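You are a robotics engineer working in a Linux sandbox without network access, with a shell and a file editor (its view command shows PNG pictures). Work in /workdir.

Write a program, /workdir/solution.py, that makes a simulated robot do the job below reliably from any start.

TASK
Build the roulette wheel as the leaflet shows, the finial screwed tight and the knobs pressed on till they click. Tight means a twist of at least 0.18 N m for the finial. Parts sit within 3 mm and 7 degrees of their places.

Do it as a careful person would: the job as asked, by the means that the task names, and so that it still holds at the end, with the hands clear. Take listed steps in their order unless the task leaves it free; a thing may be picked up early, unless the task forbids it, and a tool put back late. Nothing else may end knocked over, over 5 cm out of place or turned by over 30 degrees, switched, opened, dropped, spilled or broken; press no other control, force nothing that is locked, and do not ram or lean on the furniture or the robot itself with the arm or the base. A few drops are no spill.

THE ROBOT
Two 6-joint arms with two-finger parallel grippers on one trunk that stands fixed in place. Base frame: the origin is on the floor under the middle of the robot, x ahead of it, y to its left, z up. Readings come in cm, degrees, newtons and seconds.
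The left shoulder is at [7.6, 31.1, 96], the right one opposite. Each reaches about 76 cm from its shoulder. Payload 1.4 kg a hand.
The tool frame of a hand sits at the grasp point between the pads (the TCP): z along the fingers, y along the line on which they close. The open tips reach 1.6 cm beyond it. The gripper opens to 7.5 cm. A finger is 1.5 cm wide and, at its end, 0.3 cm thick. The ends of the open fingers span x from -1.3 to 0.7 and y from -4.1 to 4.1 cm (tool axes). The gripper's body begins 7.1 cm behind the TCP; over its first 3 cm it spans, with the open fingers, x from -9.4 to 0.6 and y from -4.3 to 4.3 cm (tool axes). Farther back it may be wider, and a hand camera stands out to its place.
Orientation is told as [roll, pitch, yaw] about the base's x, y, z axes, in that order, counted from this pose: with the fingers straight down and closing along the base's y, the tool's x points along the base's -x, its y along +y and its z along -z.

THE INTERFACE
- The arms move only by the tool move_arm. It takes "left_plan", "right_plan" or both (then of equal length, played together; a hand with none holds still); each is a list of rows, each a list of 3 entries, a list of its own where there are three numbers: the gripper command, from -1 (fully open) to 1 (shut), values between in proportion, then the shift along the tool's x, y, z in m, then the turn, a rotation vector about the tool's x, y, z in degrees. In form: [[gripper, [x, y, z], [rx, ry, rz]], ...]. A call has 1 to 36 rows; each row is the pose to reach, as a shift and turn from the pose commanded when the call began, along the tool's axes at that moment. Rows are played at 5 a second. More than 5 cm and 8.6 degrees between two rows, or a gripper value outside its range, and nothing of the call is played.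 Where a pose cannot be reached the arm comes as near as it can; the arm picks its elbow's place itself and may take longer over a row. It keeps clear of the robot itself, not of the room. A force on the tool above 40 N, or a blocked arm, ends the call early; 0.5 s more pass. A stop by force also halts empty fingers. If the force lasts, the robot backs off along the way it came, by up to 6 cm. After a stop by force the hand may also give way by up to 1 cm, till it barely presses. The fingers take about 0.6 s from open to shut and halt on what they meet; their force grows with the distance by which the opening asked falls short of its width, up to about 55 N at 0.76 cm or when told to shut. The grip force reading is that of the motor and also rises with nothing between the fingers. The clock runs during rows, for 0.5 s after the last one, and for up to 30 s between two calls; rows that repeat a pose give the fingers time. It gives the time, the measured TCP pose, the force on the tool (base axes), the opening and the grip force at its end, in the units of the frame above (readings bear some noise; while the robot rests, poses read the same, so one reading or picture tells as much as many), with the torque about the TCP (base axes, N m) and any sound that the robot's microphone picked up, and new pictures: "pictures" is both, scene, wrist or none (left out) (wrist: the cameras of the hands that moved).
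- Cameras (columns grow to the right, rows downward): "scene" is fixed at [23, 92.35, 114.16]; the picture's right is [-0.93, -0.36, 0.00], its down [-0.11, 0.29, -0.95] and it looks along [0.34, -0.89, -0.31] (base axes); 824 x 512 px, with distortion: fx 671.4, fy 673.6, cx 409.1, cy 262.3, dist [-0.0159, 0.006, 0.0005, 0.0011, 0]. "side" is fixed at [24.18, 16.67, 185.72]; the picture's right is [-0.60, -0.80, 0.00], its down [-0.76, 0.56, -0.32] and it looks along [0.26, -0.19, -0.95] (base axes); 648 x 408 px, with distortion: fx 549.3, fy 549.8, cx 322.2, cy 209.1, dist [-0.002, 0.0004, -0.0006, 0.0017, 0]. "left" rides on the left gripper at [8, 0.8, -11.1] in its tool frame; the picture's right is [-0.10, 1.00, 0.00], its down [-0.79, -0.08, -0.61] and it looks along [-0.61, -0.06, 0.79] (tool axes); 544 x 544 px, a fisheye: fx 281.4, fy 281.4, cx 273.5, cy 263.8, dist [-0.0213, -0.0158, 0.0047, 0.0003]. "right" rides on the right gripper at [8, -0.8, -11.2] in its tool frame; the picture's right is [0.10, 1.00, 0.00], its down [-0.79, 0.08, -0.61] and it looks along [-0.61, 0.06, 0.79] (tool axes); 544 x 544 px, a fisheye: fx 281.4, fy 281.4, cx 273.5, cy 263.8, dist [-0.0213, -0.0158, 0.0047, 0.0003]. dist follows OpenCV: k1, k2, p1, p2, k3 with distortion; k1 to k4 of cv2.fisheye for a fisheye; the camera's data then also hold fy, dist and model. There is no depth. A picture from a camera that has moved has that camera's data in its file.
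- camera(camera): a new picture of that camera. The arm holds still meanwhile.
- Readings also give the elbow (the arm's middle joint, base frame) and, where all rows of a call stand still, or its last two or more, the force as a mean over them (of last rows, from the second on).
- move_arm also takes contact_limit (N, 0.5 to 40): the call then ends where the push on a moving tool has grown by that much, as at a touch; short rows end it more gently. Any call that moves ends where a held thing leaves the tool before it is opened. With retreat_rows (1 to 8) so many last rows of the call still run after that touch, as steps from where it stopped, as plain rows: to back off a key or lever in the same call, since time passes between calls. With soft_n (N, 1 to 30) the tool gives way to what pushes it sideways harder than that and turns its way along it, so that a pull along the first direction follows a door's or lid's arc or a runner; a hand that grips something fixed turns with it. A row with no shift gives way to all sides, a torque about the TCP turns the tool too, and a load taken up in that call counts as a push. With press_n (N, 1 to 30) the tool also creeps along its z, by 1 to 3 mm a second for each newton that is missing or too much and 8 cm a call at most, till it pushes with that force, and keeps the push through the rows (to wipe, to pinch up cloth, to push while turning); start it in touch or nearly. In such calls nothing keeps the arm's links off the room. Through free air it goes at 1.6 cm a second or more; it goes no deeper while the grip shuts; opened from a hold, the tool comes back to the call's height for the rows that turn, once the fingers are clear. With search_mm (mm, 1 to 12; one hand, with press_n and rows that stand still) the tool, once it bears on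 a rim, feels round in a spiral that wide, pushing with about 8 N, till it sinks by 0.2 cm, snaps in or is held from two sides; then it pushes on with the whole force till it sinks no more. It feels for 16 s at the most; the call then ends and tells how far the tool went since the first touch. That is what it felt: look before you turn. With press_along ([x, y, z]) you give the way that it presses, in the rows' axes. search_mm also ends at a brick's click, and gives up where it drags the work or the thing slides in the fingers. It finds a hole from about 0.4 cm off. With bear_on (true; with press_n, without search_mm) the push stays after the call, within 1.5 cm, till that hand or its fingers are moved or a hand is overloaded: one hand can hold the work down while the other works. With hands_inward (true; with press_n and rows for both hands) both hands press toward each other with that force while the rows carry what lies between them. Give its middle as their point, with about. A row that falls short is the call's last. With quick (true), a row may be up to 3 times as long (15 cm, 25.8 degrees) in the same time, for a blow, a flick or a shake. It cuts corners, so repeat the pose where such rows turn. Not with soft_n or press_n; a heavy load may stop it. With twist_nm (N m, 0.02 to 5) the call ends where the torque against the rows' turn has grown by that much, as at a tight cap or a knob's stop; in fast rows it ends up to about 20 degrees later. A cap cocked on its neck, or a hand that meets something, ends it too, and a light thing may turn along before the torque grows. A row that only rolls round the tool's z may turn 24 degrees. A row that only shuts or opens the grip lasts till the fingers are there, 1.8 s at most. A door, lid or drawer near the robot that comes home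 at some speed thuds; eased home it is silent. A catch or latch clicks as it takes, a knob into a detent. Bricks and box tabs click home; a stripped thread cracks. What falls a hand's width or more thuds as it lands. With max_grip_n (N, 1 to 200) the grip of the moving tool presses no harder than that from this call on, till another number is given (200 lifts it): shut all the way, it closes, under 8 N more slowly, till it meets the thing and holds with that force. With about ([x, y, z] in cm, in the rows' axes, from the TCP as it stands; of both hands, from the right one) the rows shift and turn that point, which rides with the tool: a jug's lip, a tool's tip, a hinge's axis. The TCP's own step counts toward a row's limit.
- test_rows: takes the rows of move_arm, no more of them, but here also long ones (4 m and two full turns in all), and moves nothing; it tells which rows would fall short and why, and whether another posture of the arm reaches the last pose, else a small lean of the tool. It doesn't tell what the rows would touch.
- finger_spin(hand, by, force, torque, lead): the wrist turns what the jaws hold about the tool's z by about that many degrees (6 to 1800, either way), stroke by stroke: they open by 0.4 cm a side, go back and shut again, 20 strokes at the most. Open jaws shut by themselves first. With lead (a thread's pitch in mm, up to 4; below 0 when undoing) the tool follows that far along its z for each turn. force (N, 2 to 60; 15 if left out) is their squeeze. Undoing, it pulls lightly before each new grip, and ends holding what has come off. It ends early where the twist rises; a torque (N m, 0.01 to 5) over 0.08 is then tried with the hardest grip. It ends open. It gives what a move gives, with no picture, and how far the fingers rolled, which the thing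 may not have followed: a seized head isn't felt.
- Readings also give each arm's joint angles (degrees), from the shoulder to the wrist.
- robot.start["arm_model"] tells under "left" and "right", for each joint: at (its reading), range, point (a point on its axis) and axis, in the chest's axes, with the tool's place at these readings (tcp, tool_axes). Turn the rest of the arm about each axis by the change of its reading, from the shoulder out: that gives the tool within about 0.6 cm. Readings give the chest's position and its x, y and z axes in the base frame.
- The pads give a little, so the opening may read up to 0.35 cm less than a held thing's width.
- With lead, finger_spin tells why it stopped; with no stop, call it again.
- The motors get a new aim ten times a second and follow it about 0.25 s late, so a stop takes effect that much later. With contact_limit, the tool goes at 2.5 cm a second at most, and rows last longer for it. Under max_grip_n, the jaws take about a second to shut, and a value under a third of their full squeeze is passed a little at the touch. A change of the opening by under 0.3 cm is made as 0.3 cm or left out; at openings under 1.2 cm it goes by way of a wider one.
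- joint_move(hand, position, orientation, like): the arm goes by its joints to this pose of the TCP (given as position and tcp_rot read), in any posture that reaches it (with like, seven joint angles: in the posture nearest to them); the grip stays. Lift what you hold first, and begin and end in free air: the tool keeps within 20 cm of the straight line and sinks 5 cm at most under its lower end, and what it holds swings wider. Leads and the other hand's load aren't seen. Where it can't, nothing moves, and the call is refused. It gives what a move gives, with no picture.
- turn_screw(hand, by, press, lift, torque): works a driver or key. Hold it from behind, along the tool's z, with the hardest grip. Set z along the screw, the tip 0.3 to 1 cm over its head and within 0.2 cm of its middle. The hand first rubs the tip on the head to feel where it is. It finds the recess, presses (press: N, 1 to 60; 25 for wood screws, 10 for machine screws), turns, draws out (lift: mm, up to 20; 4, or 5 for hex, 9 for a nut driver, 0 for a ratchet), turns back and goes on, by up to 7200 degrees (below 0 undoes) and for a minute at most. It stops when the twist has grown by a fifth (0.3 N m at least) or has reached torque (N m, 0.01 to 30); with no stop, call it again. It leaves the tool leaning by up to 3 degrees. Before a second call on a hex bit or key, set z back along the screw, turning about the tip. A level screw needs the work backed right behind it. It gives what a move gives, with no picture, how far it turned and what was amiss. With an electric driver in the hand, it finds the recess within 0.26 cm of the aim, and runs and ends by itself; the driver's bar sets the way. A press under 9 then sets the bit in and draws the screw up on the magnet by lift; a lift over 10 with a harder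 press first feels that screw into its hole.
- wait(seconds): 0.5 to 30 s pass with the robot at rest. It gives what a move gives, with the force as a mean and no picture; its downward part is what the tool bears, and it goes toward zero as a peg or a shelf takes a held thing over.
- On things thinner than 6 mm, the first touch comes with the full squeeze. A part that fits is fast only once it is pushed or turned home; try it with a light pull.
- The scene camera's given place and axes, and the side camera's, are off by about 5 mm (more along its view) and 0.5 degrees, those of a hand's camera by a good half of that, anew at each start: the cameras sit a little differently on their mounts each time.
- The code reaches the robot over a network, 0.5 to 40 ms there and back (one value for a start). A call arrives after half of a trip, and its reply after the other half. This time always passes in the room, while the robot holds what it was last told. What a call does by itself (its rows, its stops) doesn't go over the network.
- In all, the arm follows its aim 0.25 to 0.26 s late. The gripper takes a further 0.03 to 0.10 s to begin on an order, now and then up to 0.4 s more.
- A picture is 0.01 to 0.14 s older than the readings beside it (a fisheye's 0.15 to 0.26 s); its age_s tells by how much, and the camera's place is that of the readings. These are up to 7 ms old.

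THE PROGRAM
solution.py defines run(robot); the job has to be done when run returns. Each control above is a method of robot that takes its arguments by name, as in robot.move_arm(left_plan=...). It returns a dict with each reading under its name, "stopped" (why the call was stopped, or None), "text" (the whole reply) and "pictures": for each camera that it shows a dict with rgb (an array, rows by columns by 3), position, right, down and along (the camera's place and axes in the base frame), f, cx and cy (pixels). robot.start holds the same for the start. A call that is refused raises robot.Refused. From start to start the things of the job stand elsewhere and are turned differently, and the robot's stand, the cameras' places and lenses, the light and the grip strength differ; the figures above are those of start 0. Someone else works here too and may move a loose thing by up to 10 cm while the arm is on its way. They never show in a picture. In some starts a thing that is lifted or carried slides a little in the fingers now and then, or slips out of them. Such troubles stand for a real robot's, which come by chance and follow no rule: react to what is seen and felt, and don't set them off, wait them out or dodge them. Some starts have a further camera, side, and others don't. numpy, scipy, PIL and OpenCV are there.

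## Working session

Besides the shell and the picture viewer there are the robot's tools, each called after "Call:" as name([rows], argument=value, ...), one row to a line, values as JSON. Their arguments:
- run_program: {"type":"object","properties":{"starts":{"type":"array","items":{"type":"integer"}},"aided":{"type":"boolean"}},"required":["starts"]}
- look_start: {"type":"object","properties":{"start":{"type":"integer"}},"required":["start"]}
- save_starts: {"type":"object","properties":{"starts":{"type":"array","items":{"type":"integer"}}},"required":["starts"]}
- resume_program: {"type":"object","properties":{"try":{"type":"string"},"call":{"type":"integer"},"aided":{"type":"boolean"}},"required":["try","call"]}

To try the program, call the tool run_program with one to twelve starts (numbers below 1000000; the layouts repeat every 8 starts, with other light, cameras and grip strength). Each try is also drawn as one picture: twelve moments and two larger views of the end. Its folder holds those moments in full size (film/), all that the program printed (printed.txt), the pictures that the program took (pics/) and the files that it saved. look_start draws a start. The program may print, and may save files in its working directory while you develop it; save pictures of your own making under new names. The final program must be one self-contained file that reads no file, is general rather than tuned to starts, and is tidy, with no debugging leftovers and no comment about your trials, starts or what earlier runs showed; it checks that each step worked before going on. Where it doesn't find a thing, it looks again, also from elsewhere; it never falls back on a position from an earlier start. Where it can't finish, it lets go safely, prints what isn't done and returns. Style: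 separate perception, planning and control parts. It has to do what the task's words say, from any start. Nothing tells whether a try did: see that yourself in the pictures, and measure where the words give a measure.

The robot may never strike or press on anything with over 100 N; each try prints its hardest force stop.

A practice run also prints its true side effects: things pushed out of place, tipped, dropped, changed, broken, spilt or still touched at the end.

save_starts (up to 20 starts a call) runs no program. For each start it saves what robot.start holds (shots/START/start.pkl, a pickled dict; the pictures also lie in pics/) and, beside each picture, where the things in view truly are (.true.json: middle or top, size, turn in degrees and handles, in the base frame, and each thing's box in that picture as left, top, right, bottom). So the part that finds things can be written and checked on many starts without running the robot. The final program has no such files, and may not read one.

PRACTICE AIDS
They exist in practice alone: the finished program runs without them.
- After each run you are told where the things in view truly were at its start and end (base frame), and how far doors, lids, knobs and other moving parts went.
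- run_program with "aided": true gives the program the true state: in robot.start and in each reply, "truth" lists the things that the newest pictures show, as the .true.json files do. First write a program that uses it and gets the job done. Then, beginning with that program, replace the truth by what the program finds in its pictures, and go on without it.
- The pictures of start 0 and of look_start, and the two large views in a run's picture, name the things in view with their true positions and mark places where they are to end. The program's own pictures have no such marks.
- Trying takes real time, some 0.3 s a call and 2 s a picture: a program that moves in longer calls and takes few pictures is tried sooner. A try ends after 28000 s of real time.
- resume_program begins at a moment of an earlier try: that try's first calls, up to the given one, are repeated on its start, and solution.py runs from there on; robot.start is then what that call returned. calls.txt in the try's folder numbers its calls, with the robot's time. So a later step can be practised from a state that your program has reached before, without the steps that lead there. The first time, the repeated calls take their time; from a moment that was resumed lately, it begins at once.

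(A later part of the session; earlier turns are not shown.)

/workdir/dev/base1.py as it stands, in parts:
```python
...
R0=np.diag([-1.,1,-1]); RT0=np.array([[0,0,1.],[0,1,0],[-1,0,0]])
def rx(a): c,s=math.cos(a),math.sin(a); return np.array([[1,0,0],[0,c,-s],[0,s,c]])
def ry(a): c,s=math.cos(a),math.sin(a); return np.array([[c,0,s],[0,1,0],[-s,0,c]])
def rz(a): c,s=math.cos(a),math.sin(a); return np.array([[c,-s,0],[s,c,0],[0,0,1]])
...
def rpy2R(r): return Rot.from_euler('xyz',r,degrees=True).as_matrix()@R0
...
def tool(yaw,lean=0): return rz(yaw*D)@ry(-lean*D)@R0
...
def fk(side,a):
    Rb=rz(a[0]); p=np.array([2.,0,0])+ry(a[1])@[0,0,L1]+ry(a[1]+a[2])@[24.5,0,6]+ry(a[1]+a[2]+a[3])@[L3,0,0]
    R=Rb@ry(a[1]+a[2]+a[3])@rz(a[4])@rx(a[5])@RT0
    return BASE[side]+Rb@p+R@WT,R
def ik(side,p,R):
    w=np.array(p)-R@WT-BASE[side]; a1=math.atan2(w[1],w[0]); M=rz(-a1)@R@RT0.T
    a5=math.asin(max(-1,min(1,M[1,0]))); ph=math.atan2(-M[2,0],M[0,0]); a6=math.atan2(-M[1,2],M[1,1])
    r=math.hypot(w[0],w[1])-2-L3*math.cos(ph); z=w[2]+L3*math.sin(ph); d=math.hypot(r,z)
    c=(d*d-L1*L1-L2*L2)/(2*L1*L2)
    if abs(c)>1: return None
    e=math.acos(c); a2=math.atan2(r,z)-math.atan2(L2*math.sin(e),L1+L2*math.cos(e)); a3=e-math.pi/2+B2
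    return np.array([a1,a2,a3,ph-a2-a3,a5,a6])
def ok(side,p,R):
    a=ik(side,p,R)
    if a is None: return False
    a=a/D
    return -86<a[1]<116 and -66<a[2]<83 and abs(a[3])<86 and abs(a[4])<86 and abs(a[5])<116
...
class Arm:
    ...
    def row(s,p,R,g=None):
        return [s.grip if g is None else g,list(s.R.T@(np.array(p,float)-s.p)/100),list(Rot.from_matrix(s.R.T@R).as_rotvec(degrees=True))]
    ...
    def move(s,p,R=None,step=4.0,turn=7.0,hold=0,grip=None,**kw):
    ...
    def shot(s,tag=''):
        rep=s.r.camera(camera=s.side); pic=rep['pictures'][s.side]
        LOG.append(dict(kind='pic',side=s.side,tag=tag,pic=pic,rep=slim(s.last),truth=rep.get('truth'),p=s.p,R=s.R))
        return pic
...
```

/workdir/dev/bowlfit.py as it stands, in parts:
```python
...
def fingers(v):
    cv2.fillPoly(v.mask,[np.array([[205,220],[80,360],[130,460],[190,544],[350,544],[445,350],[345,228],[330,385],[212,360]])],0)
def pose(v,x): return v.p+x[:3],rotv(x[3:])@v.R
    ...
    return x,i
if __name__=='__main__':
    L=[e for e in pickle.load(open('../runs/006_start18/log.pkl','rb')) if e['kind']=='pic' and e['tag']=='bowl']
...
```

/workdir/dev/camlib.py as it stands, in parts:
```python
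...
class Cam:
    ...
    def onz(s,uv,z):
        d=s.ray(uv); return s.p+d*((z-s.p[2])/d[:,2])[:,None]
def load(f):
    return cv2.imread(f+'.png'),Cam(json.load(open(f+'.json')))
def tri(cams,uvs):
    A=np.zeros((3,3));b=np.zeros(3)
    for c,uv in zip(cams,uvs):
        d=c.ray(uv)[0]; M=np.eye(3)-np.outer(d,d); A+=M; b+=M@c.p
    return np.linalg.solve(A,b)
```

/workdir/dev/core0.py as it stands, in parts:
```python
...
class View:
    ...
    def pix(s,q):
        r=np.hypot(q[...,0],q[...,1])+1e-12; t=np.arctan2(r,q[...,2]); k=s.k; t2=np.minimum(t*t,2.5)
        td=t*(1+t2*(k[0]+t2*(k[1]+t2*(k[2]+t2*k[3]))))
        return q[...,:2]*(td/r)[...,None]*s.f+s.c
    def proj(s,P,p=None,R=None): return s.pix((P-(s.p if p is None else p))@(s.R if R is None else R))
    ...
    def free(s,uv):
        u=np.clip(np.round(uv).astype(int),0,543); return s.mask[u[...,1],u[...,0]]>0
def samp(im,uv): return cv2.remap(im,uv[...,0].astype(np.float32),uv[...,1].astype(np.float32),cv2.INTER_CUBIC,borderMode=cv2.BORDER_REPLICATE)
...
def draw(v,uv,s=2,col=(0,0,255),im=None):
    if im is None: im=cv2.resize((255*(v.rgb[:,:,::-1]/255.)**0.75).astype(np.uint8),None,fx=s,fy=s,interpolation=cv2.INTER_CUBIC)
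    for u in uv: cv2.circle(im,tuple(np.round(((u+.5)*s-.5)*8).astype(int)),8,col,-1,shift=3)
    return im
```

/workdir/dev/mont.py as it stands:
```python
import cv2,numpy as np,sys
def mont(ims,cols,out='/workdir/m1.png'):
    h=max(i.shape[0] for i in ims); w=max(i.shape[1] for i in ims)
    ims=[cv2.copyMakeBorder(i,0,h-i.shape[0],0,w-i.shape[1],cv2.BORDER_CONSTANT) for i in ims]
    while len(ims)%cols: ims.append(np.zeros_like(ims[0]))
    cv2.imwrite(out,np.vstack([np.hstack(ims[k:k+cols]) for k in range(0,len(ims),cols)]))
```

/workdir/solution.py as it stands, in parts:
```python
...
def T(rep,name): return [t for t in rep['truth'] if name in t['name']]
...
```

```bash
cd /workdir; head -22 runs/007_start18/printed.txt | cut -c1-170 | tail -14; python3 -c "
import sys; sys.path.insert(0,'dev')
from mont import *; import pickle
L=[e for e in pickle.load(open('runs/007_start18/log.pkl','rb')) if e['kind']=='pic' and e['tag']=='finger']
g=lambda im:(255*(im/255.)**0.7).astype(np.uint8)
ims=[cv2.resize(g(e['pic']['rgb'][:,:,::-1])[200:470,70:470],None,fx=2,fy=2,interpolation=cv2.INTER_CUBIC) for e in L]
mont([ims[i] for i in (8,12,14,4)],2)
"
```

```text
7.51 0.0
6.0 0.1
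4.49 0.1
2.99 0.0
1.51 0.0
0.81 0.1
0.0 41.6
7.51 0.1
above None [ 34.3  -30.87  82.33] [-0.4, -0.6, -0.1] 2.58 0.0 [0.2, 0.9, 1.89] [-0.03, 0.05, -0.06] ([34.1, -30.6, 76.8], -91.0, 0)
down None [ 34.35 -30.88  77.93] [-0.4, -0.5, -0.1] 2.58 0.1 [-0.69, 0.72, 1.86] [-0.04, 0.02, -0.03] ([34.1, -30.6, 76.8], -91.0, 0)
shut None [ 34.36 -30.67  77.91] [0.8, -0.6, -0.2] 1.16 53.8 [0.5, 0.04, 2.48] [0.31, 0.01, -0.02] ([34.1, -30.6, 76.8], -91.0, 0)
up None [ 34.31 -30.65  77.93] [0.8, -0.5, -0.2] 1.16 54.1 [0.72, -0.14, -1.69] [0.3, 0.0, -0.09] ([34.1, -30.6, 76.8], -91.0, 0)
up None [ 34.24 -30.65  77.94] [0.8, -0.3, -0.2] 1.16 54.1 [0.77, -0.05, -4.68] [0.32, -0.02, -0.05] ([34.1, -30.6, 76.8], -91.0, 0)
up None [ 34.21 -30.64  77.97] [0.8, -0.3, -0.2] 1.16 54.6 [2.43, 0.01, -8.39] [0.38, 0.02, -0.01] ([34.1, -30.6, 76.8], -91.0, 0)
```

View /workdir/m1.png

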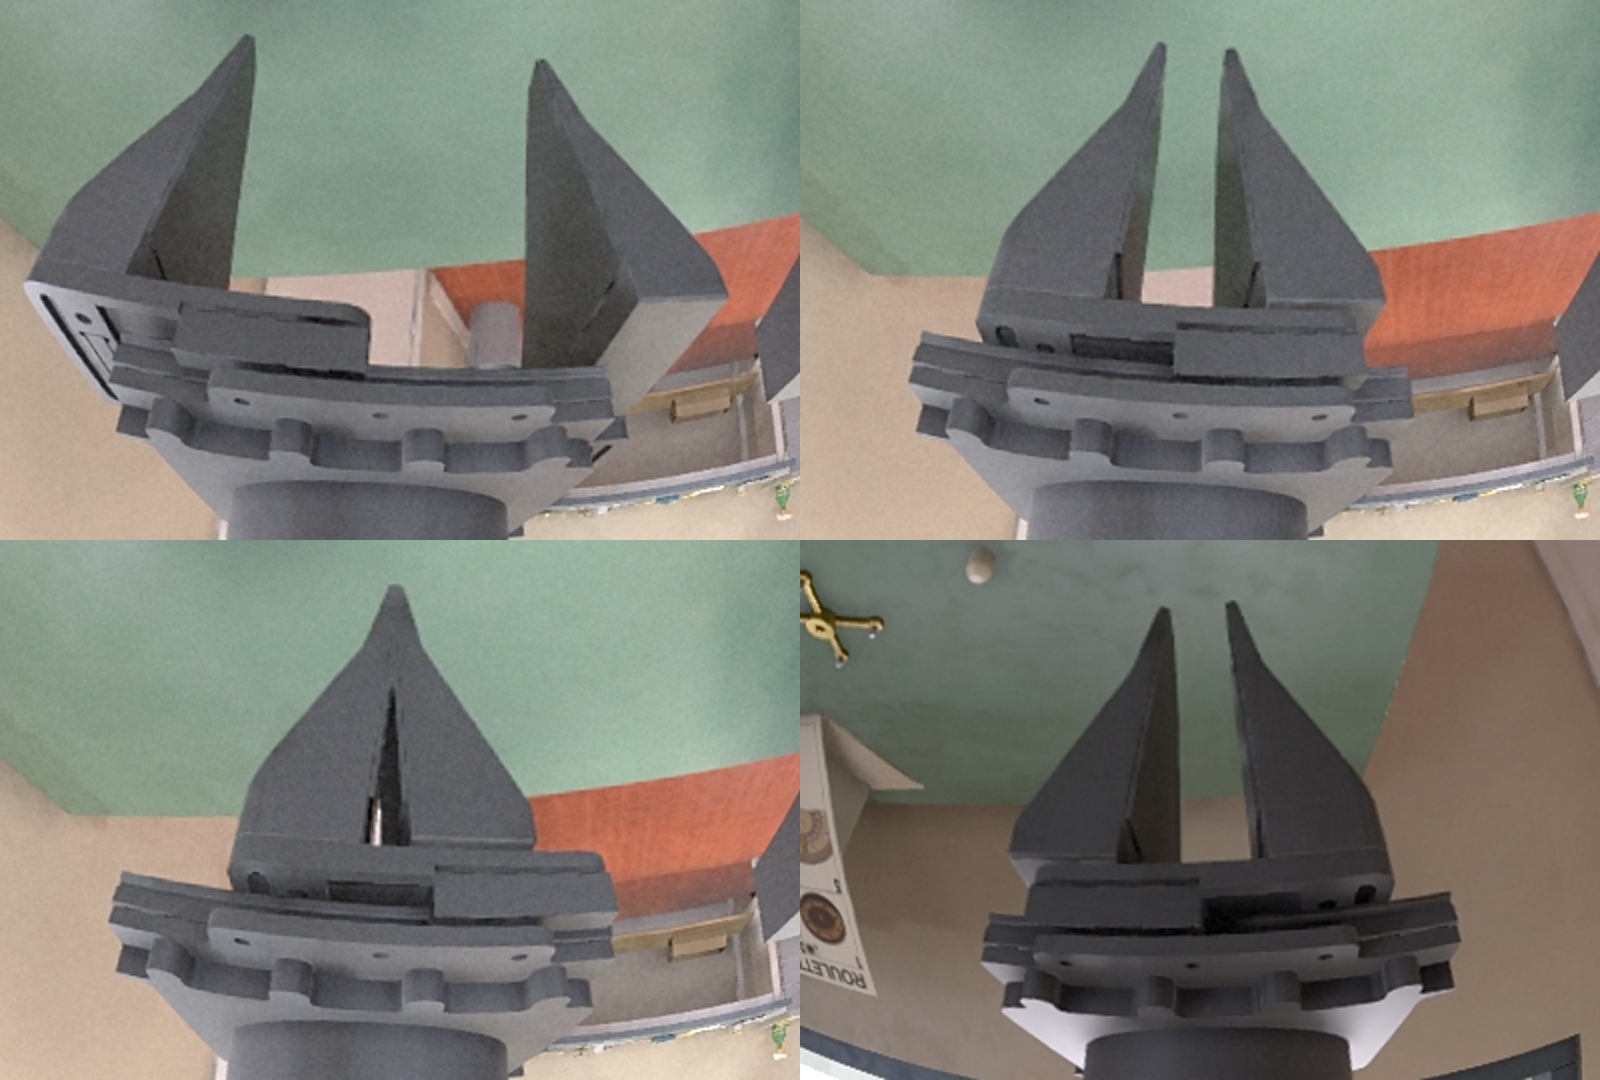

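```bash
cd /workdir/dev; cat > finger3d.py <<'EOF'
from core0 import *; from mont import mont
L=[e for e in pickle.load(open('../runs/007_start18/log.pkl','rb')) if e['kind']=='pic' and e['tag']=='finger']
for side in('right','left'):
    E=[e for e in L if e['side']==side][:5]; out=[]
    th=np.arange(28.5,55,.25); tp=np.arange(-.9,.9,.001)
    TH,TP=np.meshgrid(th*D,tp,indexing='ij'); dirs=np.stack([-np.sin(TH),TP,np.cos(TH)],-1)
    ed=[];gaps=[]
    for e in E:
        v=View(e['pic']); p=np.array(e['rep'][side+'_position']); R=rpy2R(e['rep'][side+'_tcp_rot'])
        cp=R.T@(v.p-p); cR=R.T@v.R
        uv=v.pix(dirs@cR); im=samp(cv2.GaussianBlur(v.rgb.astype(np.float32),(0,0),.6),uv)
        g=im[...,1]-0.5*im[...,0]-0.5*im[...,2]+0.15*im.mean(2); 
        lo=np.median(g[60:,np.abs(tp-(-cp[1]+e['rep'][side+'_finger_gap']/2+.7)/11)<.02]); hi=np.median(g[:4,600:1200]); 
        m=g<(lo+hi)/2; row=[]
        gap=e['rep'][side+'_finger_gap']; gaps.append(gap); c=np.argmin(np.abs(tp+cp[1]/14))
        for k in range(len(th)):
            r=[]
            for sg in(-1,1):
                a=m[k,c::sg]; i=np.nonzero(a)[0]
                if not len(i) or i[0]>500: r+=[np.nan]*2; continue
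                j=np.nonzero(~a[i[0]:])[0]; r+=[tp[c+sg*i[0]]-sg*.0005,tp[c+sg*(i[0]+j[0])]-sg*.0005 if len(j) else np.nan]
            row.append(r)
        ed.append(row)
    ed=np.array(ed); gaps=np.array(gaps); print(side,cp)
    for k in list(range(4,20,1))+list(range(20,len(th),6)):
        s=''
        for j in(0,1):
            y=np.r_[ed[:,k,j],ed[:,k,2+j]]
            if np.isnan(y).any(): s+=' '*44; continue
            A=np.c_[np.r_[-gaps,gaps]/2,np.r_[[1]*5,[0]*5],np.r_[[0]*5,[1]*5]]; w=np.linalg.lstsq(A,y,rcond=None)[0]; rho=1/w[0]
            s+='  x %.2f z %.2f y- %.2f y+ %.2f res %.3f |'%(cp[0]-rho*np.sin(th[k]*D),cp[2]+rho*np.cos(th[k]*D),w[1]*rho+cp[1],w[2]*rho+cp[1],np.std(A@w-y)*rho)
        if s.strip(): print(th[k],s)
EOF
python3 finger3d.py
```

```text
right [  8.02  -0.85 -11.06]
29.5   x 0.82 z 1.66 y- -0.49 y+ -0.38 res 0.014 |  x 0.84 z 1.63 y- -0.75 y+ -0.16 res 0.010 |
29.75   x 0.71 z 1.73 y- -0.47 y+ -0.41 res 0.009 |  x 0.83 z 1.52 y- -0.78 y+ -0.12 res 0.014 |
30.0   x 0.64 z 1.72 y- -0.46 y+ -0.42 res 0.010 |  x 0.81 z 1.43 y- -0.81 y+ -0.09 res 0.014 |
30.25   x 0.59 z 1.67 y- -0.45 y+ -0.42 res 0.011 |  x 0.84 z 1.24 y- -0.83 y+ -0.09 res 0.013 |
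30.5   x 0.50 z 1.71 y- -0.46 y+ -0.41 res 0.009 |  x 0.86 z 1.09 y- -0.85 y+ -0.07 res 0.011 |
30.75   x 0.43 z 1.70 y- -0.46 y+ -0.42 res 0.014 |  x 0.84 z 1.01 y- -0.87 y+ -0.04 res 0.014 |
31.0   x 0.37 z 1.66 y- -0.45 y+ -0.42 res 0.014 |  x 0.82 z 0.92 y- -0.89 y+ -0.01 res 0.011 |
31.25   x 0.28 z 1.69 y- -0.46 y+ -0.42 res 0.015 |  x 0.83 z 0.79 y- -0.91 y+ 0.01 res 0.010 |
31.5   x 0.19 z 1.71 y- -0.46 y+ -0.42 res 0.011 |  x 0.83 z 0.67 y- -0.93 y+ 0.03 res 0.012 |
31.75   x 0.10 z 1.73 y- -0.46 y+ -0.42 res 0.012 |  x 0.83 z 0.55 y- -0.95 y+ 0.04 res 0.016 |
32.0   x 0.02 z 1.73 y- -0.47 y+ -0.42 res 0.005 |  x 0.85 z 0.41 y- -0.97 y+ 0.05 res 0.013 |
32.25   x -0.06 z 1.75 y- -0.48 y+ -0.42 res 0.010 |  x 0.85 z 0.30 y- -0.99 y+ 0.08 res 0.010 |
32.5   x -0.14 z 1.75 y- -0.47 y+ -0.41 res 0.012 |  x 0.84 z 0.20 y- -1.01 y+ 0.10 res 0.009 |
32.75   x -0.20 z 1.72 y- -0.47 y+ -0.41 res 0.009 |  x 0.85 z 0.09 y- -1.02 y+ 0.11 res 0.007 |
33.0   x -0.26 z 1.69 y- -0.48 y+ -0.41 res 0.016 |  x 0.82 z 0.03 y- -1.05 y+ 0.15 res 0.009 |
33.25   x -0.33 z 1.67 y- -0.49 y+ -0.41 res 0.017 |  x 0.83 z -0.10 y- -1.07 y+ 0.16 res 0.009 |
33.5   x -0.36 z 1.59 y- -0.48 y+ -0.41 res 0.015 |  x 0.80 z -0.16 y- -1.09 y+ 0.20 res 0.010 |
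35.0   x -0.66 z 1.33 y- -0.49 y+ -0.42 res 0.008 |  x 0.82 z -0.78 y- -1.19 y+ 0.28 res 0.012 |
36.5   x -0.95 z 1.05 y- -0.49 y+ -0.41 res 0.013 |  x 0.83 z -1.35 y- -1.38 y+ 0.46 res 0.013 |
38.0   x -1.20 z 0.74 y- -0.48 y+ -0.41 res 0.010 |  x 0.84 z -1.87 y- -1.58 y+ 0.67 res 0.010 |
39.5   x -1.46 z 0.44 y- -0.48 y+ -0.42 res 0.007 |  x 0.83 z -2.34 y- -1.79 y+ 0.87 res 0.011 |
41.0   x -1.75 z 0.18 y- -0.49 y+ -0.41 res 0.012 |  x 0.82 z -2.78 y- -1.98 y+ 1.06 res 0.012 |
42.5   x -1.98 z -0.15 y- -0.50 y+ -0.41 res 0.011 |  x 0.81 z -3.19 y- -2.17 y+ 1.24 res 0.012 |
44.0   x -2.20 z -0.48 y- -0.51 y+ -0.39 res 0.012 |  x 0.85 z -3.64 y- -2.32 y+ 1.37 res 0.012 |
45.5   x -2.47 z -0.76 y- -0.52 y+ -0.38 res 0.014 |  x 0.83 z -4.00 y- -2.49 y+ 1.54 res 0.011 |
47.0   x -2.71 z -1.06 y- -0.55 y+ -0.36 res 0.011 |  x 0.83 z -4.36 y- -2.64 y+ 1.69 res 0.010 |
48.5   x -2.98 z -1.33 y- -0.57 y+ -0.34 res 0.010 |                                            
50.0   x -3.25 z -1.60 y- -0.59 y+ -0.32 res 0.011 |                                            
51.5   x -11.30 z 4.31 y- -1.96 y+ -0.37 res 0.728 |                                            
53.0   x -57405141690105904.00 z 43257877017304072.00 y- 4463687444532144.50 y+ 4391808419660447.00 res 73302510087755.953 |                                            
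54.5   x -58517829592364416.00 z 41740362196611784.00 y- 4463687444532144.50 y+ 4391808419660447.00 res 73302510087755.953 |                                            
left [  7.94   0.82 -11.19]
31.0   x 2.13 z -1.53 y- 0.52 y+ 0.58 res 0.842 |                                            
31.25   x 0.19 z 1.58 y- -0.21 y+ -0.17 res 0.013 |  x 0.22 z 1.53 y- -0.51 y+ 0.09 res 0.014 |
31.5   x 0.06 z 1.66 y- -0.21 y+ -0.18 res 0.011 |  x 0.18 z 1.47 y- -0.56 y+ 0.12 res 0.014 |
31.75   x -0.01 z 1.66 y- -0.21 y+ -0.18 res 0.015 |  x 0.19 z 1.34 y- -0.58 y+ 0.15 res 0.008 |
32.0   x -0.05 z 1.59 y- -0.20 y+ -0.18 res 0.014 |  x 0.18 z 1.22 y- -0.59 y+ 0.16 res 0.011 |
32.25   x -0.11 z 1.57 y- -0.19 y+ -0.18 res 0.019 |  x 0.19 z 1.09 y- -0.61 y+ 0.18 res 0.013 |
32.5   x -0.21 z 1.60 y- -0.19 y+ -0.18 res 0.022 |  x 0.20 z 0.95 y- -0.62 y+ 0.20 res 0.011 |
32.75   x -0.32 z 1.66 y- -0.21 y+ -0.18 res 0.018 |  x 0.19 z 0.86 y- -0.65 y+ 0.23 res 0.009 |
33.0   x -0.35 z 1.58 y- -0.19 y+ -0.18 res 0.021 |  x 0.22 z 0.69 y- -0.65 y+ 0.24 res 0.008 |
33.25   x -0.45 z 1.61 y- -0.20 y+ -0.18 res 0.024 |  x 0.21 z 0.60 y- -0.69 y+ 0.26 res 0.008 |
33.5   x -0.56 z 1.65 y- -0.21 y+ -0.17 res 0.025 |  x 0.17 z 0.54 y- -0.72 y+ 0.29 res 0.012 |
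35.0   x -0.97 z 1.53 y- -0.22 y+ -0.17 res 0.019 |  x 0.18 z -0.11 y- -0.83 y+ 0.41 res 0.007 |
36.5   x -1.25 z 1.23 y- -0.22 y+ -0.17 res 0.012 |  x 0.19 z -0.72 y- -0.92 y+ 0.51 res 0.011 |
38.0   x -1.46 z 0.85 y- -0.19 y+ -0.18 res 0.021 |  x 0.22 z -1.30 y- -1.08 y+ 0.65 res 0.010 |
39.5   x -1.80 z 0.62 y- -0.21 y+ -0.18 res 0.011 |                                            
41.0   x -2.10 z 0.36 y- -0.23 y+ -0.17 res 0.012 |                                            
42.5   x -2.34 z 0.03 y- -0.23 y+ -0.17 res 0.014 |                                            
44.0   x -2.61 z -0.27 y- -0.24 y+ -0.14 res 0.016 |                                            
45.5   x -2.90 z -0.54 y- -0.27 y+ -0.12 res 0.017 |                                            
47.0   x -3.19 z -0.81 y- -0.29 y+ -0.10 res 0.012 |                                            
48.5   x -3.35 z -1.20 y- -0.27 y+ -0.11 res 0.016 |                                            
50.0   x -3.67 z -1.45 y- -0.30 y+ -0.10 res 0.012 |                                            
51.5   x 46487311200821264.00 z -36977676998447872.00 y- 3558089596367811.00 y+ 3617490090464097.50 res -103568300384847.422 |                                            
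53.0   x 47439343899652848.00 z -35748109729802696.00 y- 3558089596367811.00 y+ 3617490090464097.50 res -103568300384847.422 |                                            
54.5   x 48358864041823712.00 z -34494042492406620.00 y- 3558089596367811.00 y+ 3617490090464097.50 res -103568300384847.422 |                                            
```

```bash
cd /workdir/dev; cat > hull.py <<'EOF'
from bowlfit import *
L=[e for e in pickle.load(open('../runs/006_start18/log.pkl','rb')) if e['kind']=='pic' and e['tag']=='bowl']
G,X=pickle.load(open('bowl18.pkl','rb')); c=np.array([34.1,-30.6,74])
res=[]
for e,x in zip(L,X):
    v=View(e['pic']); fingers(v); p,R=pose(v,x); d=p-c; rc=np.hypot(*d[:2]); az=np.arctan2(d[1],d[0])
    rs=np.arange(14.3,16.5,.01)
    for a in az+np.arange(-180,180,10)*D:
        u=np.array([np.cos(a),np.sin(a),0]); P=c+u*rs[:,None]+[0,0,4.5]; uv=v.proj(P,p,R)
        if not v.free(uv).all(): continue
        f=samp(v.feat,uv[None])[0][:,1]; 
        if f[-30:].max()>-0.1: continue
        i=np.nonzero(f>f[-30:].mean()+0.2)[0]
        if len(i): r=rs[i[-1]]; res.append((np.degrees(np.arctan2(r-d@u,d[2]-4.5)),r))
res=np.array(res)
for a in range(-10,60,5):
    m=(res[:,0]>a)&(res[:,0]<a+5)
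    if m.any(): print(a,m.sum(),np.median(res[m,1]).round(2))
EOF
python3 hull.py
```

```text
15 2 15.53
20 13 15.4
25 44 15.5
30 88 15.57
35 159 15.66
40 136 15.86
45 68 16.04
```

```bash
cd /workdir/dev; cat > cal18.py <<'EOF'
from core0 import *; from mont import mont
TH=np.array([0.51,-0.94,1.33,-2.16,-1.96,2.2])*D
def view18(e):
    v=View(e['pic']); side=e['side']; p=np.array(e['rep'][side+'_position']); R=rpy2R(e['rep'][side+'_tcp_rot'])
    cR=R.T@v.R; cp=R.T@(v.p-p)
    pt,Rt=fk(side,ik(side,p,R)+TH); v.p=pt+Rt@(cp+[-.13,.43,-.23])+[-.43,.1,.38]; v.R=Rt@cR
    cv2.fillPoly(v.mask,[np.array([[200,220],[80,360],[130,460],[190,544],[350,544],[445,350],[350,228],[335,228],[328,385],[200,360],[212,225]])],0)
    return v
def pics(tag,run='006_start18'): return [e for e in pickle.load(open(f'../runs/{run}/log.pkl','rb')) if e['kind']=='pic' and e['tag']==tag]
def unwrap(v,c,w,z0,z1,sc):
    d=np.r_[c[:2],0]-np.r_[v.p[:2],0]; d/=np.linalg.norm(d); u=np.array([d[1],-d[0],0])
    Z,X=np.meshgrid(np.arange(z1,z0,-1/sc),np.arange(-w,w,1/sc),indexing='ij')
    im=samp((255*(v.rgb[:,:,::-1]/255.)**0.7).astype(np.uint8),v.proj(np.r_[c[:2],74]+X[...,None]*u+Z[...,None]*[0,0,1]))
    for z in np.arange(np.ceil(z0),z1):
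        y=int((z1-z)*sc); cv2.putText(im,str(int(z)),(0,y),0,.4,(0,0,255))
        for x in np.arange(-int(w),int(w)+1): cv2.drawMarker(im,(int((x+w)*sc),y),(0,0,255),0,5)
    return im
if __name__=='__main__':
    S=[view18(e) for e in pics('small')]; C=[view18(e) for e in pics('cross')]; Ro=[view18(e) for e in pics('rotor')]
    ims=[unwrap(S[1],np.array([28.1,-7.8]),2.5,-1.5,4.5,70),unwrap(S[4],np.array([18.2,.9]),2.5,-1.5,4.5,70),unwrap(S[4],np.array([17.6,-7.4]),2.5,-1.5,4.5,70),unwrap(S[1],np.array([26.8,-12.2]),2.5,-1.5,4.5,70)]
    cv2.imwrite('../m1.png',np.vstack([np.hstack(ims)[:,:1400],np.hstack([unwrap(Ro[4],np.array([42.3,-59.8]),10,-3,11,40)[:560,:800],unwrap(C[2],np.array([43.6,-6.9]),6,-6.2,5,50)[:560,:600]])]))
EOF
python3 cal18.py
```

```text
(no output)
```

View /workdir/m1.png

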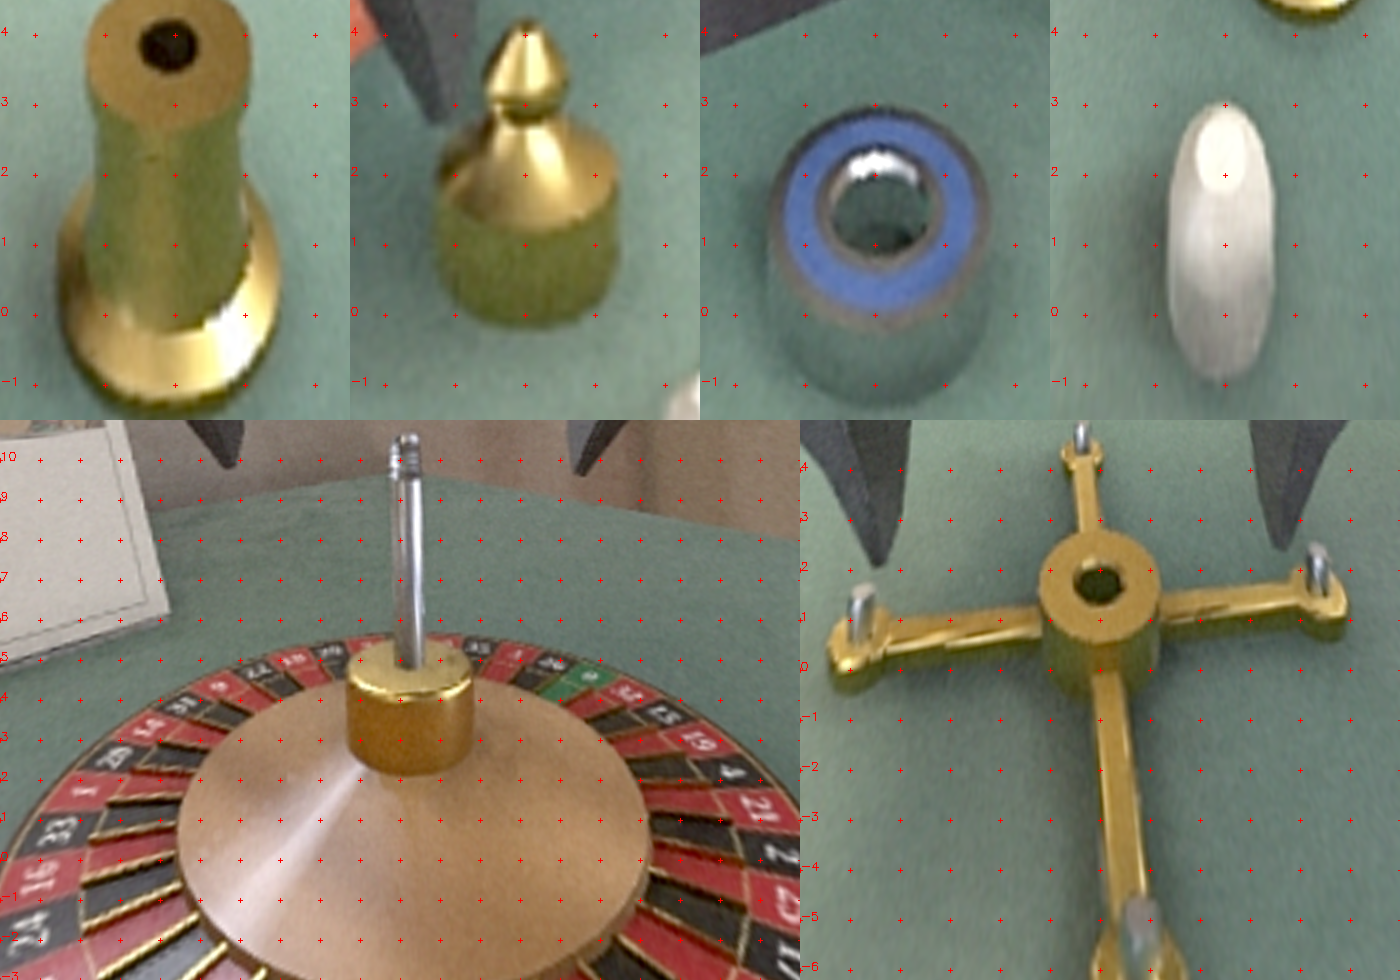

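```bash
cd /workdir/dev; cat > plate.py <<'EOF'
from camlib import *; import pickle; from mont import mont
from base1 import *
ims=[]
def box(lo,hi): 
    c=np.array([[x,y,z] for x in(lo[0],hi[0]) for y in(lo[1],hi[1]) for z in(lo[2],hi[2])]); 
    return np.vstack([np.linspace(c[i],c[j],40) for i in range(8) for j in range(i) if (c[i]!=c[j]).sum()==1])
for st in (14,7):
    s=pickle.load(open(f'../shots/{st}/start.pkl','rb')); c=Cam(s['pictures']['scene'])
    if st==14: print(c.onz([[32,256],[115,294],[463,176]],89.9), c.onz([[32,256],[115,294],[463,176]],89))
    else: print(c.onz([[180,250],[365,253],[396,88]],89.9),c.onz([[180,250],[365,253]],89))
s14=Cam(pickle.load(open(f'../shots/14/start.pkl','rb'))['pictures']['scene']); s7=Cam(pickle.load(open(f'../shots/7/start.pkl','rb'))['pictures']['scene'])
print(tri([s14,s7],[[115,294],[365,253]]),tri([s14,s7],[[122,335],[362,297]]),tri([s14,s7],[[32,256],[180,250]]))
# hand outline: project tool-frame grid onto side views
for st,side,cam in ((0,'left','scene'),(4,'right','scene'),(15,'left','scene'),(13,'left','scene')):
    s=pickle.load(open(f'../shots/{st}/start.pkl','rb')); c=Cam(s['pictures'][cam]); p=np.array(s[side+'_position']); R=rpy2R(s[side+'_tcp_rot'])
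    d=p-c.p; d[2]=0; d/=np.linalg.norm(d); u=np.array([d[1],-d[0],0]); sc=16
    Z,X=np.meshgrid(np.arange(32,-4,-1/sc),np.arange(-14,14,1/sc),indexing='ij')
    uv=c.proj(p+X[...,None]*u+Z[...,None]*[0,0,1]).reshape(*Z.shape,2).astype(np.float32)
    im=cv2.remap((255*(s['pictures'][cam]['rgb'][:,:,::-1]/255.)**.6).astype(np.uint8),uv[...,0],uv[...,1],cv2.INTER_CUBIC)
    for z in range(-4,32,4):
        cv2.putText(im,str(z),(0,(32-z)*sc),0,.4,(0,0,255))
        for x in range(-12,13,4): cv2.drawMarker(im,((x+14)*sc,(32-z)*sc),(0,0,255) if x else (0,255,255),0,5)
    print(u); ims.append(im)
mont(ims,4)
EOF
python3 plate.py
```

```text
[[  6.83 -47.44  89.9 ]
 [ 27.72 -47.38  89.9 ]
 [ 26.5   27.12  89.9 ]] [[  4.04 -46.43  89.  ]
 [ 25.61 -46.37  89.  ]
 [ 24.34  30.52  89.  ]]
[[ -4.35 -50.47  89.9 ]
 [ 17.78 -50.31  89.9 ]
 [ 17.07  23.75  89.9 ]] [[ -5.07 -48.82  89.  ]
 [ 17.58 -48.65  89.  ]]
[ 16.84 -42.14  85.36] [ 16.16 -41.97  78.76] [ -8.03 -42.02  85.19]
[-1.   -0.06  0.  ]
[0.85 0.53 0.  ]
[-0.85  0.53  0.  ]
[-0.9   0.44  0.  ]
```

View /workdir/m1.png

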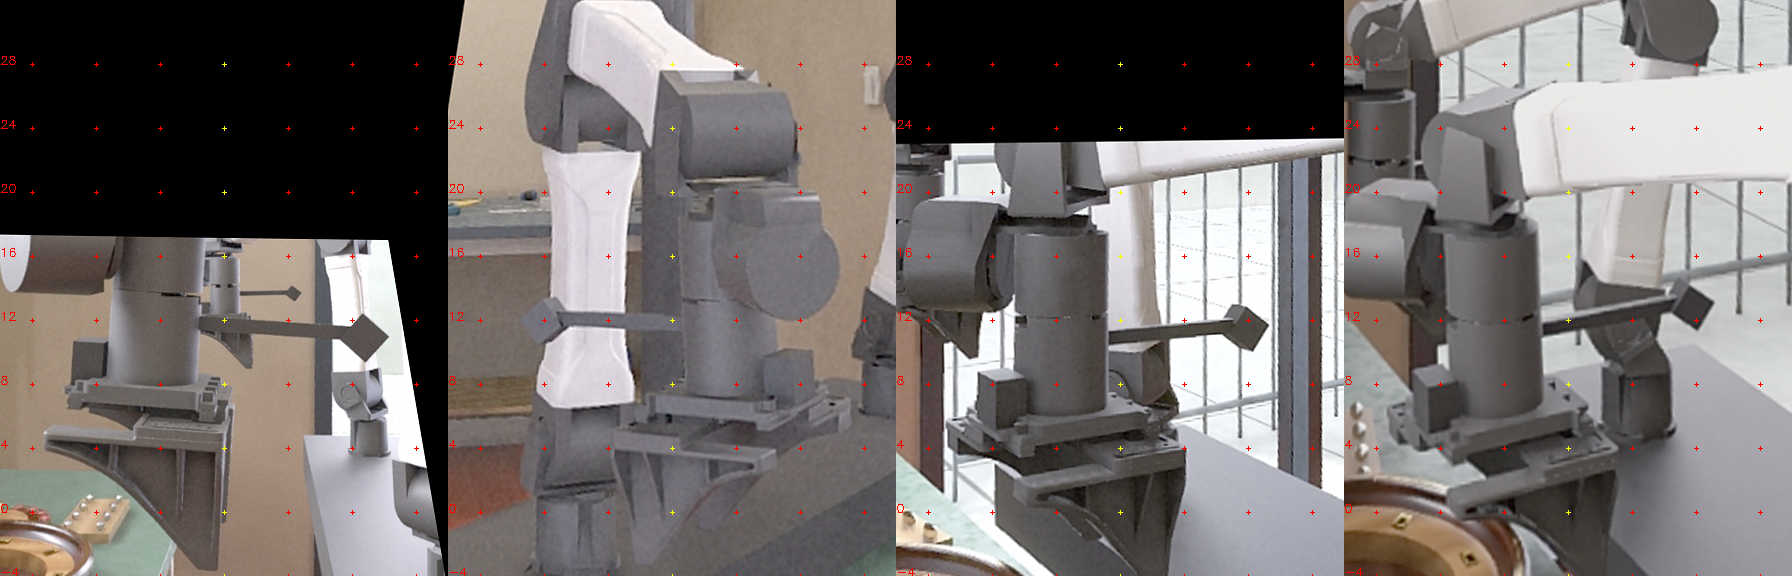

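```bash
cd /workdir; cat dev/base1.py - > solution.py <<'EOF'
def main(robot):
    a=Arm(robot,'right'); l=Arm(robot,'left')
    l.move([28,30,100],tool(0,0))
    a.move([32,-12,92],tool(20,0),grip=0.0)
    a.move([30,-7,77],tool(20,0),hold=2)
    def test(R,z,y=-7):
        xs=np.arange(30,12,-0.5)
        rep=robot.test_rows(right_plan=[a.row([x,y,z],R) for x in xs])
        return rep
    t=time.time(); r=test(tool(0,0),76); print(r, time.time()-t)
    for yaw,lean,roll in((0,-10,0),(0,-20,0),(30,-15,0),(45,0,0),(45,-15,0),(90,0,0),(90,0,20),(90,0,-20),(90,0,-35),(90,20,0),(120,0,0),(120,25,0),(150,30,0),(150,40,0),(0,25,0)):
        R=rz(yaw*D)@rx(roll*D)@ry(-lean*D)@R0
        r=test(R,76); print(yaw,lean,roll,[x for x in np.arange(30,12,-.5) if ok('right',[x,-7,76],R)][-1:],r['text'][:260].replace('\n',' '))
    for p,R in(([27,-7,79],tool(100,0)),([24,-2,82],tool(110,10)),([30,0,80],tool(130,10)),([25,-4,90],tool(90,0)),([30,-4,84],tool(20,0))):
        a.move(p,R,hold=2); a.shot('plate')
    a.move([26,-7,78],tool(0,0),hold=2)
    r=a.move([18,-7,78],tool(0,0),hold=2,step=1,contact_limit=8); print(r['stopped'],r['text'][:200],r['text'][-900:]); a.shot('plate')
EOF
```

```text
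(no output)
```

Call:
run_program(starts=[18])

```text
start 18: the program ran to its end; ended at 22 s after 32 calls; force stops 0; side effects: none; picture: runs/008_start18/film.png
truly, at the start (base frame, cm): roulette bowl middle [34.1, -30.6, 76.8], turned -91.0 degrees; ball bearing middle [17.6, -7.4, 74.5], turned -86.0 degrees; roulette rotor middle [42.3, -59.8, 79.0], turned -89.0 degrees; turret middle [28.1, -7.8, 75.7], turned -94.0 degrees; handle cross middle [43.6, -6.9, 74.7], turned -18.0 degrees; ball deflector middle [22.8, -51.2, 76.0], turned -100.0 degrees; ball deflector middle [22.0, -55.7, 76.0], turned -100.0 degrees; ball deflector middle [21.2, -60.3, 76.0], turned -100.0 degrees; ball deflector middle [20.4, -64.8, 76.0], turned -100.0 degrees; ball deflector middle [27.7, -52.1, 76.0], turned -100.0 degrees; ball deflector middle [26.9, -56.6, 76.0], turned -100.0 degrees; ball deflector middle [26.1, -61.1, 76.0], turned -100.0 degrees; ball deflector middle [25.3, -65.7, 76.0], turned -100.0 degrees; finial middle [18.2, 0.9, 75.7], turned -86.0 degrees; handle knob middle [26.8, -12.2, 74.9], turned -75.0 degrees; handle knob middle [40.9, 8.2, 74.9], turned -94.0 degrees
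truly, at the end (base frame, cm): roulette bowl middle [34.1, -30.6, 76.8], turned -91.0 degrees; ball bearing middle [17.6, -7.4, 74.5], turned -86.0 degrees; roulette rotor middle [42.3, -59.8, 79.0], turned -89.0 degrees; turret middle [27.7, -7.7, 75.7], turned -87.0 degrees; handle cross middle [43.6, -6.9, 74.7], turned -18.0 degrees; ball deflector middle [22.8, -51.2, 76.0], turned -100.0 degrees; ball deflector middle [22.0, -55.7, 76.0], turned -100.0 degrees; ball deflector middle [21.2, -60.3, 76.0], turned -100.0 degrees; ball deflector middle [20.4, -64.8, 76.0], turned -100.0 degrees; ball deflector middle [27.7, -52.1, 76.0], turned -100.0 degrees; ball deflector middle [26.9, -56.6, 76.0], turned -100.0 degrees; ball deflector middle [26.1, -61.1, 76.0], turned -100.0 degrees; ball deflector middle [25.3, -65.7, 76.0], turned -100.0 degrees; finial middle [18.2, 0.9, 75.7], turned -86.0 degrees; handle knob middle [26.8, -12.2, 74.9], turned -75.0 degrees; handle knob middle [40.9, 8.2, 74.9], turned -94.0 degrees
 12: the arm would meet the robot's body; short by 0.3 cm and 0.0 degrees; no clear posture reaches the last pose from here)
120 25 0 [np.float64(12.5)] right hand would fall short: row 16, 17, 18, 19, 20, 21, 22, 23, 24, 25, 26, 27, 28, 29, 30, 31, 32, 33, 34, 35, 36 (row 16: the arm would meet the robot's body; short by 0.7 cm and 0.0 degrees; no clear posture reaches the last pose from here)
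150 30 0 [np.float64(12.5)] right hand would fall short: row 16, 17, 18, 19, 20, 21, 22, 23, 24, 25, 26, 27, 28, 29, 30, 31, 32, 33, 34, 35, 36 (row 16: the arm would meet the robot's body; short by 0.7 cm and 0.0 degrees; no clear posture reaches the last pose from here)
150 40 0 [np.float64(12.5)] right hand would fall short: row 1, 2, 3, 4, 5, 6, 7, 8, 9, 10, 19, 20, 21, 22, 23, 24, 25, 26, 27, 28, 29, 30, 31, 32, 33, 34, 35, 36 (row 1: joint 6 at its end (1 is at the shoulder); short by 0.2 cm and 5.0 degrees; no clear posture reaches the last pose fr
0 25 0 [np.float64(12.5)] right hand would fall short: row 1, 2, 3, 4, 5, 6, 7, 8, 9, 10, 11, 12, 13, 14, 15, 16, 17, 18, 19, 20, 21, 22, 23, 24, 25, 26, 27, 28, 29, 30, 31, 32, 33, 34, 35, 36 (row 1: the arm would meet the robot's body; short by 0.3 cm and 8.0 degrees; no clear postur
stopped in row 3 (right hand): the force on the tool changed by as much as was asked; the commanded pose now lies on the row's line, as far along as the tool got time: 21.6
left_position: [28.2, 30.09, 99.89]
left_tcp_rot: [0.7, 0.1, 0.1]
left_force: [0.9, -0.1, -0.2]
left_ft_torque: [0.04, -0.01, -0.02]
left_finger_gap: 7.51
left_grasp_force: 0.0
left_joint a time: 21.6
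left_position: [28.2, 30.09, 99.89]
left_tcp_rot: [0.7, 0.1, 0.1]
left_force: [0.9, -0.1, -0.2]
left_ft_torque: [0.04, -0.01, -0.02]
left_finger_gap: 7.51
left_grasp_force: 0.0
left_joint angles: [0.2, -1.1, 0.0, 101.5, 79.8, 90.7, 0.4]
left_elbow: [7.5, 30.0, 122.38]
right_position: [25.89, -6.47, 79.15]
right_tcp_rot: [1.3, -4.0, -0.1]
right_force: [-1.6, -1.3, -0.1]
right_ft_torque: [-0.01, -0.03, 0.0]
right_finger_gap: 3.8
right_grasp_force: 0.1
right_joint angles: [45.0, 25.0, 0.0, 119.6, 31.7, 92.0, 45.1]
right_elbow: [15.29, -20.69, 119.89]
right joints allow a turn about the tool's z of: [70.0, -120.0]
chest position: [0.01, 0.02, 96.0]
chest axes: [[1.0, 0.0, 0.0], [0.0, 1.0, 0.0], [0.0, 0.0, 1.0]]
stopped in row 3 (right hand): the force on the tool changed by as much as was asked; the commanded pose now lies on the row's line, as far along as the tool got
```

```bash
cd /workdir; head -1 runs/008_start18/printed.txt | cut -c1-700; sed -n 2,16p runs/008_start18/printed.txt | sed -E 's/row ([0-9]+)(, [0-9]+)+/row \1../' | cut -c1-170; cd dev; cat > plate2.py <<'EOF'
from cal18 import *
V=[view18(e) for e in pics('plate','008_start18')]+[view18(e) for e in pics('small')][2:]
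ims=[]
for v in [V[k] for k in (0,2,3,4,5,7)]:
    y=np.linspace(-42,42,160); im=None
    for x,z,col in((16,79,(0,0,255)),(16,85,(0,255,255))):
        im=draw(v,v.proj(np.c_[0*y+x,y,0*y+z]),1,col,im)
    ims.append(im[:400]); print(v.p)
mont(ims,3)
EOF
python3 plate2.py
```

```text
{'stopped': None, 'text': "right hand would fall short: row 28, 29, 30, 31, 32, 33, 34, 35, 36 (row 28: the arm would meet the robot's body; short by 0.6 cm and 0.0 degrees; no clear posture reaches the last pose from here)", 'right hand would fall short': "row 28, 29, 30, 31, 32, 33, 34, 35, 36 (row 28: the arm would meet the robot's body; short by 0.6 cm and 0.0 degrees; no clear posture reaches the last pose from here)", 'pictures': {}} 0.3972487449645996
0 -10 0 [np.float64(12.5)] right hand would fall short: row 29.. (row 29: the arm would meet the robot's body; short by 0.5 cm and 0.0 degrees; no clear posture reaches t
0 -20 0 [np.float64(12.5)] right hand would fall short: row 30.. (row 30: the arm would meet the robot's body; short by 0.4 cm and 0.0 degrees; no clear posture reaches t
30 -15 0 [np.float64(12.5)] right hand would fall short: row 26.. (row 26: the arm would meet the robot's body; short by 0.5 cm and 0.0 degrees; no clear posture reaches 
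45 0 0 [np.float64(12.5)] right hand would fall short: row 22.. (row 22: the arm would meet the robot's body; short by 0.5 cm and 0.0 degrees; no clear posture reaches th
45 -15 0 [np.float64(12.5)] right hand would fall short: row 24.. (row 24: the arm would meet the robot's body; short by 0.5 cm and 0.0 degrees; no clear posture reaches 
90 0 0 [np.float64(12.5)] right hand would fall short: row 20.. (row 20: the arm would meet the robot's body; short by 0.4 cm and 0.0 degrees; no clear posture reaches th
90 0 20 [np.float64(12.5)] right hand would fall short: row 25.. (row 25: the arm would meet the robot's body; short by 0.7 cm and 0.0 degrees; no clear posture reaches t
90 0 -20 [np.float64(12.5)] right hand would fall short: row 15.. (row 15: the arm would meet the robot's body; short by 0.4 cm and 0.0 degrees; no clear posture reaches 
90 0 -35 [np.float64(12.5)] right hand would fall short: row 9.. (row 9: the arm would meet the robot's body; short by 0.7 cm and 0.0 degrees; no clear posture reaches th
90 20 0 [np.float64(12.5)] right hand would fall short: row 20.. (row 20: the arm would meet the robot's body; short by 0.4 cm and 0.0 degrees; no clear posture reaches t
120 0 0 [np.float64(12.5)] right hand would fall short: row 12.. (row 12: the arm would meet the robot's body; short by 0.3 cm and 0.0 degrees; no clear posture reaches t
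120 25 0 [np.float64(12.5)] right hand would fall short: row 16.. (row 16: the arm would meet the robot's body; short by 0.7 cm and 0.0 degrees; no clear posture reaches 
150 30 0 [np.float64(12.5)] right hand would fall short: row 16.. (row 16: the arm would meet the robot's body; short by 0.7 cm and 0.0 degrees; no clear posture reaches 
150 40 0 [np.float64(12.5)] right hand would fall short: row 1.. (row 1: joint 6 at its end (1 is at the shoulder); short by 0.2 cm and 5.0 degrees; no clear posture reac
0 25 0 [np.float64(12.5)] right hand would fall short: row 1.. (row 1: the arm would meet the robot's body; short by 0.3 cm and 8.0 degrees; no clear postur
[ 27.76 -14.87  90.53]
[35.66 -7.38 90.86]
[ 24.63 -11.89 101.15]
[22.   -6.56 95.4 ]
[16.78 -6.61 89.76]
[ 26.76 -10.15  92.63]
```

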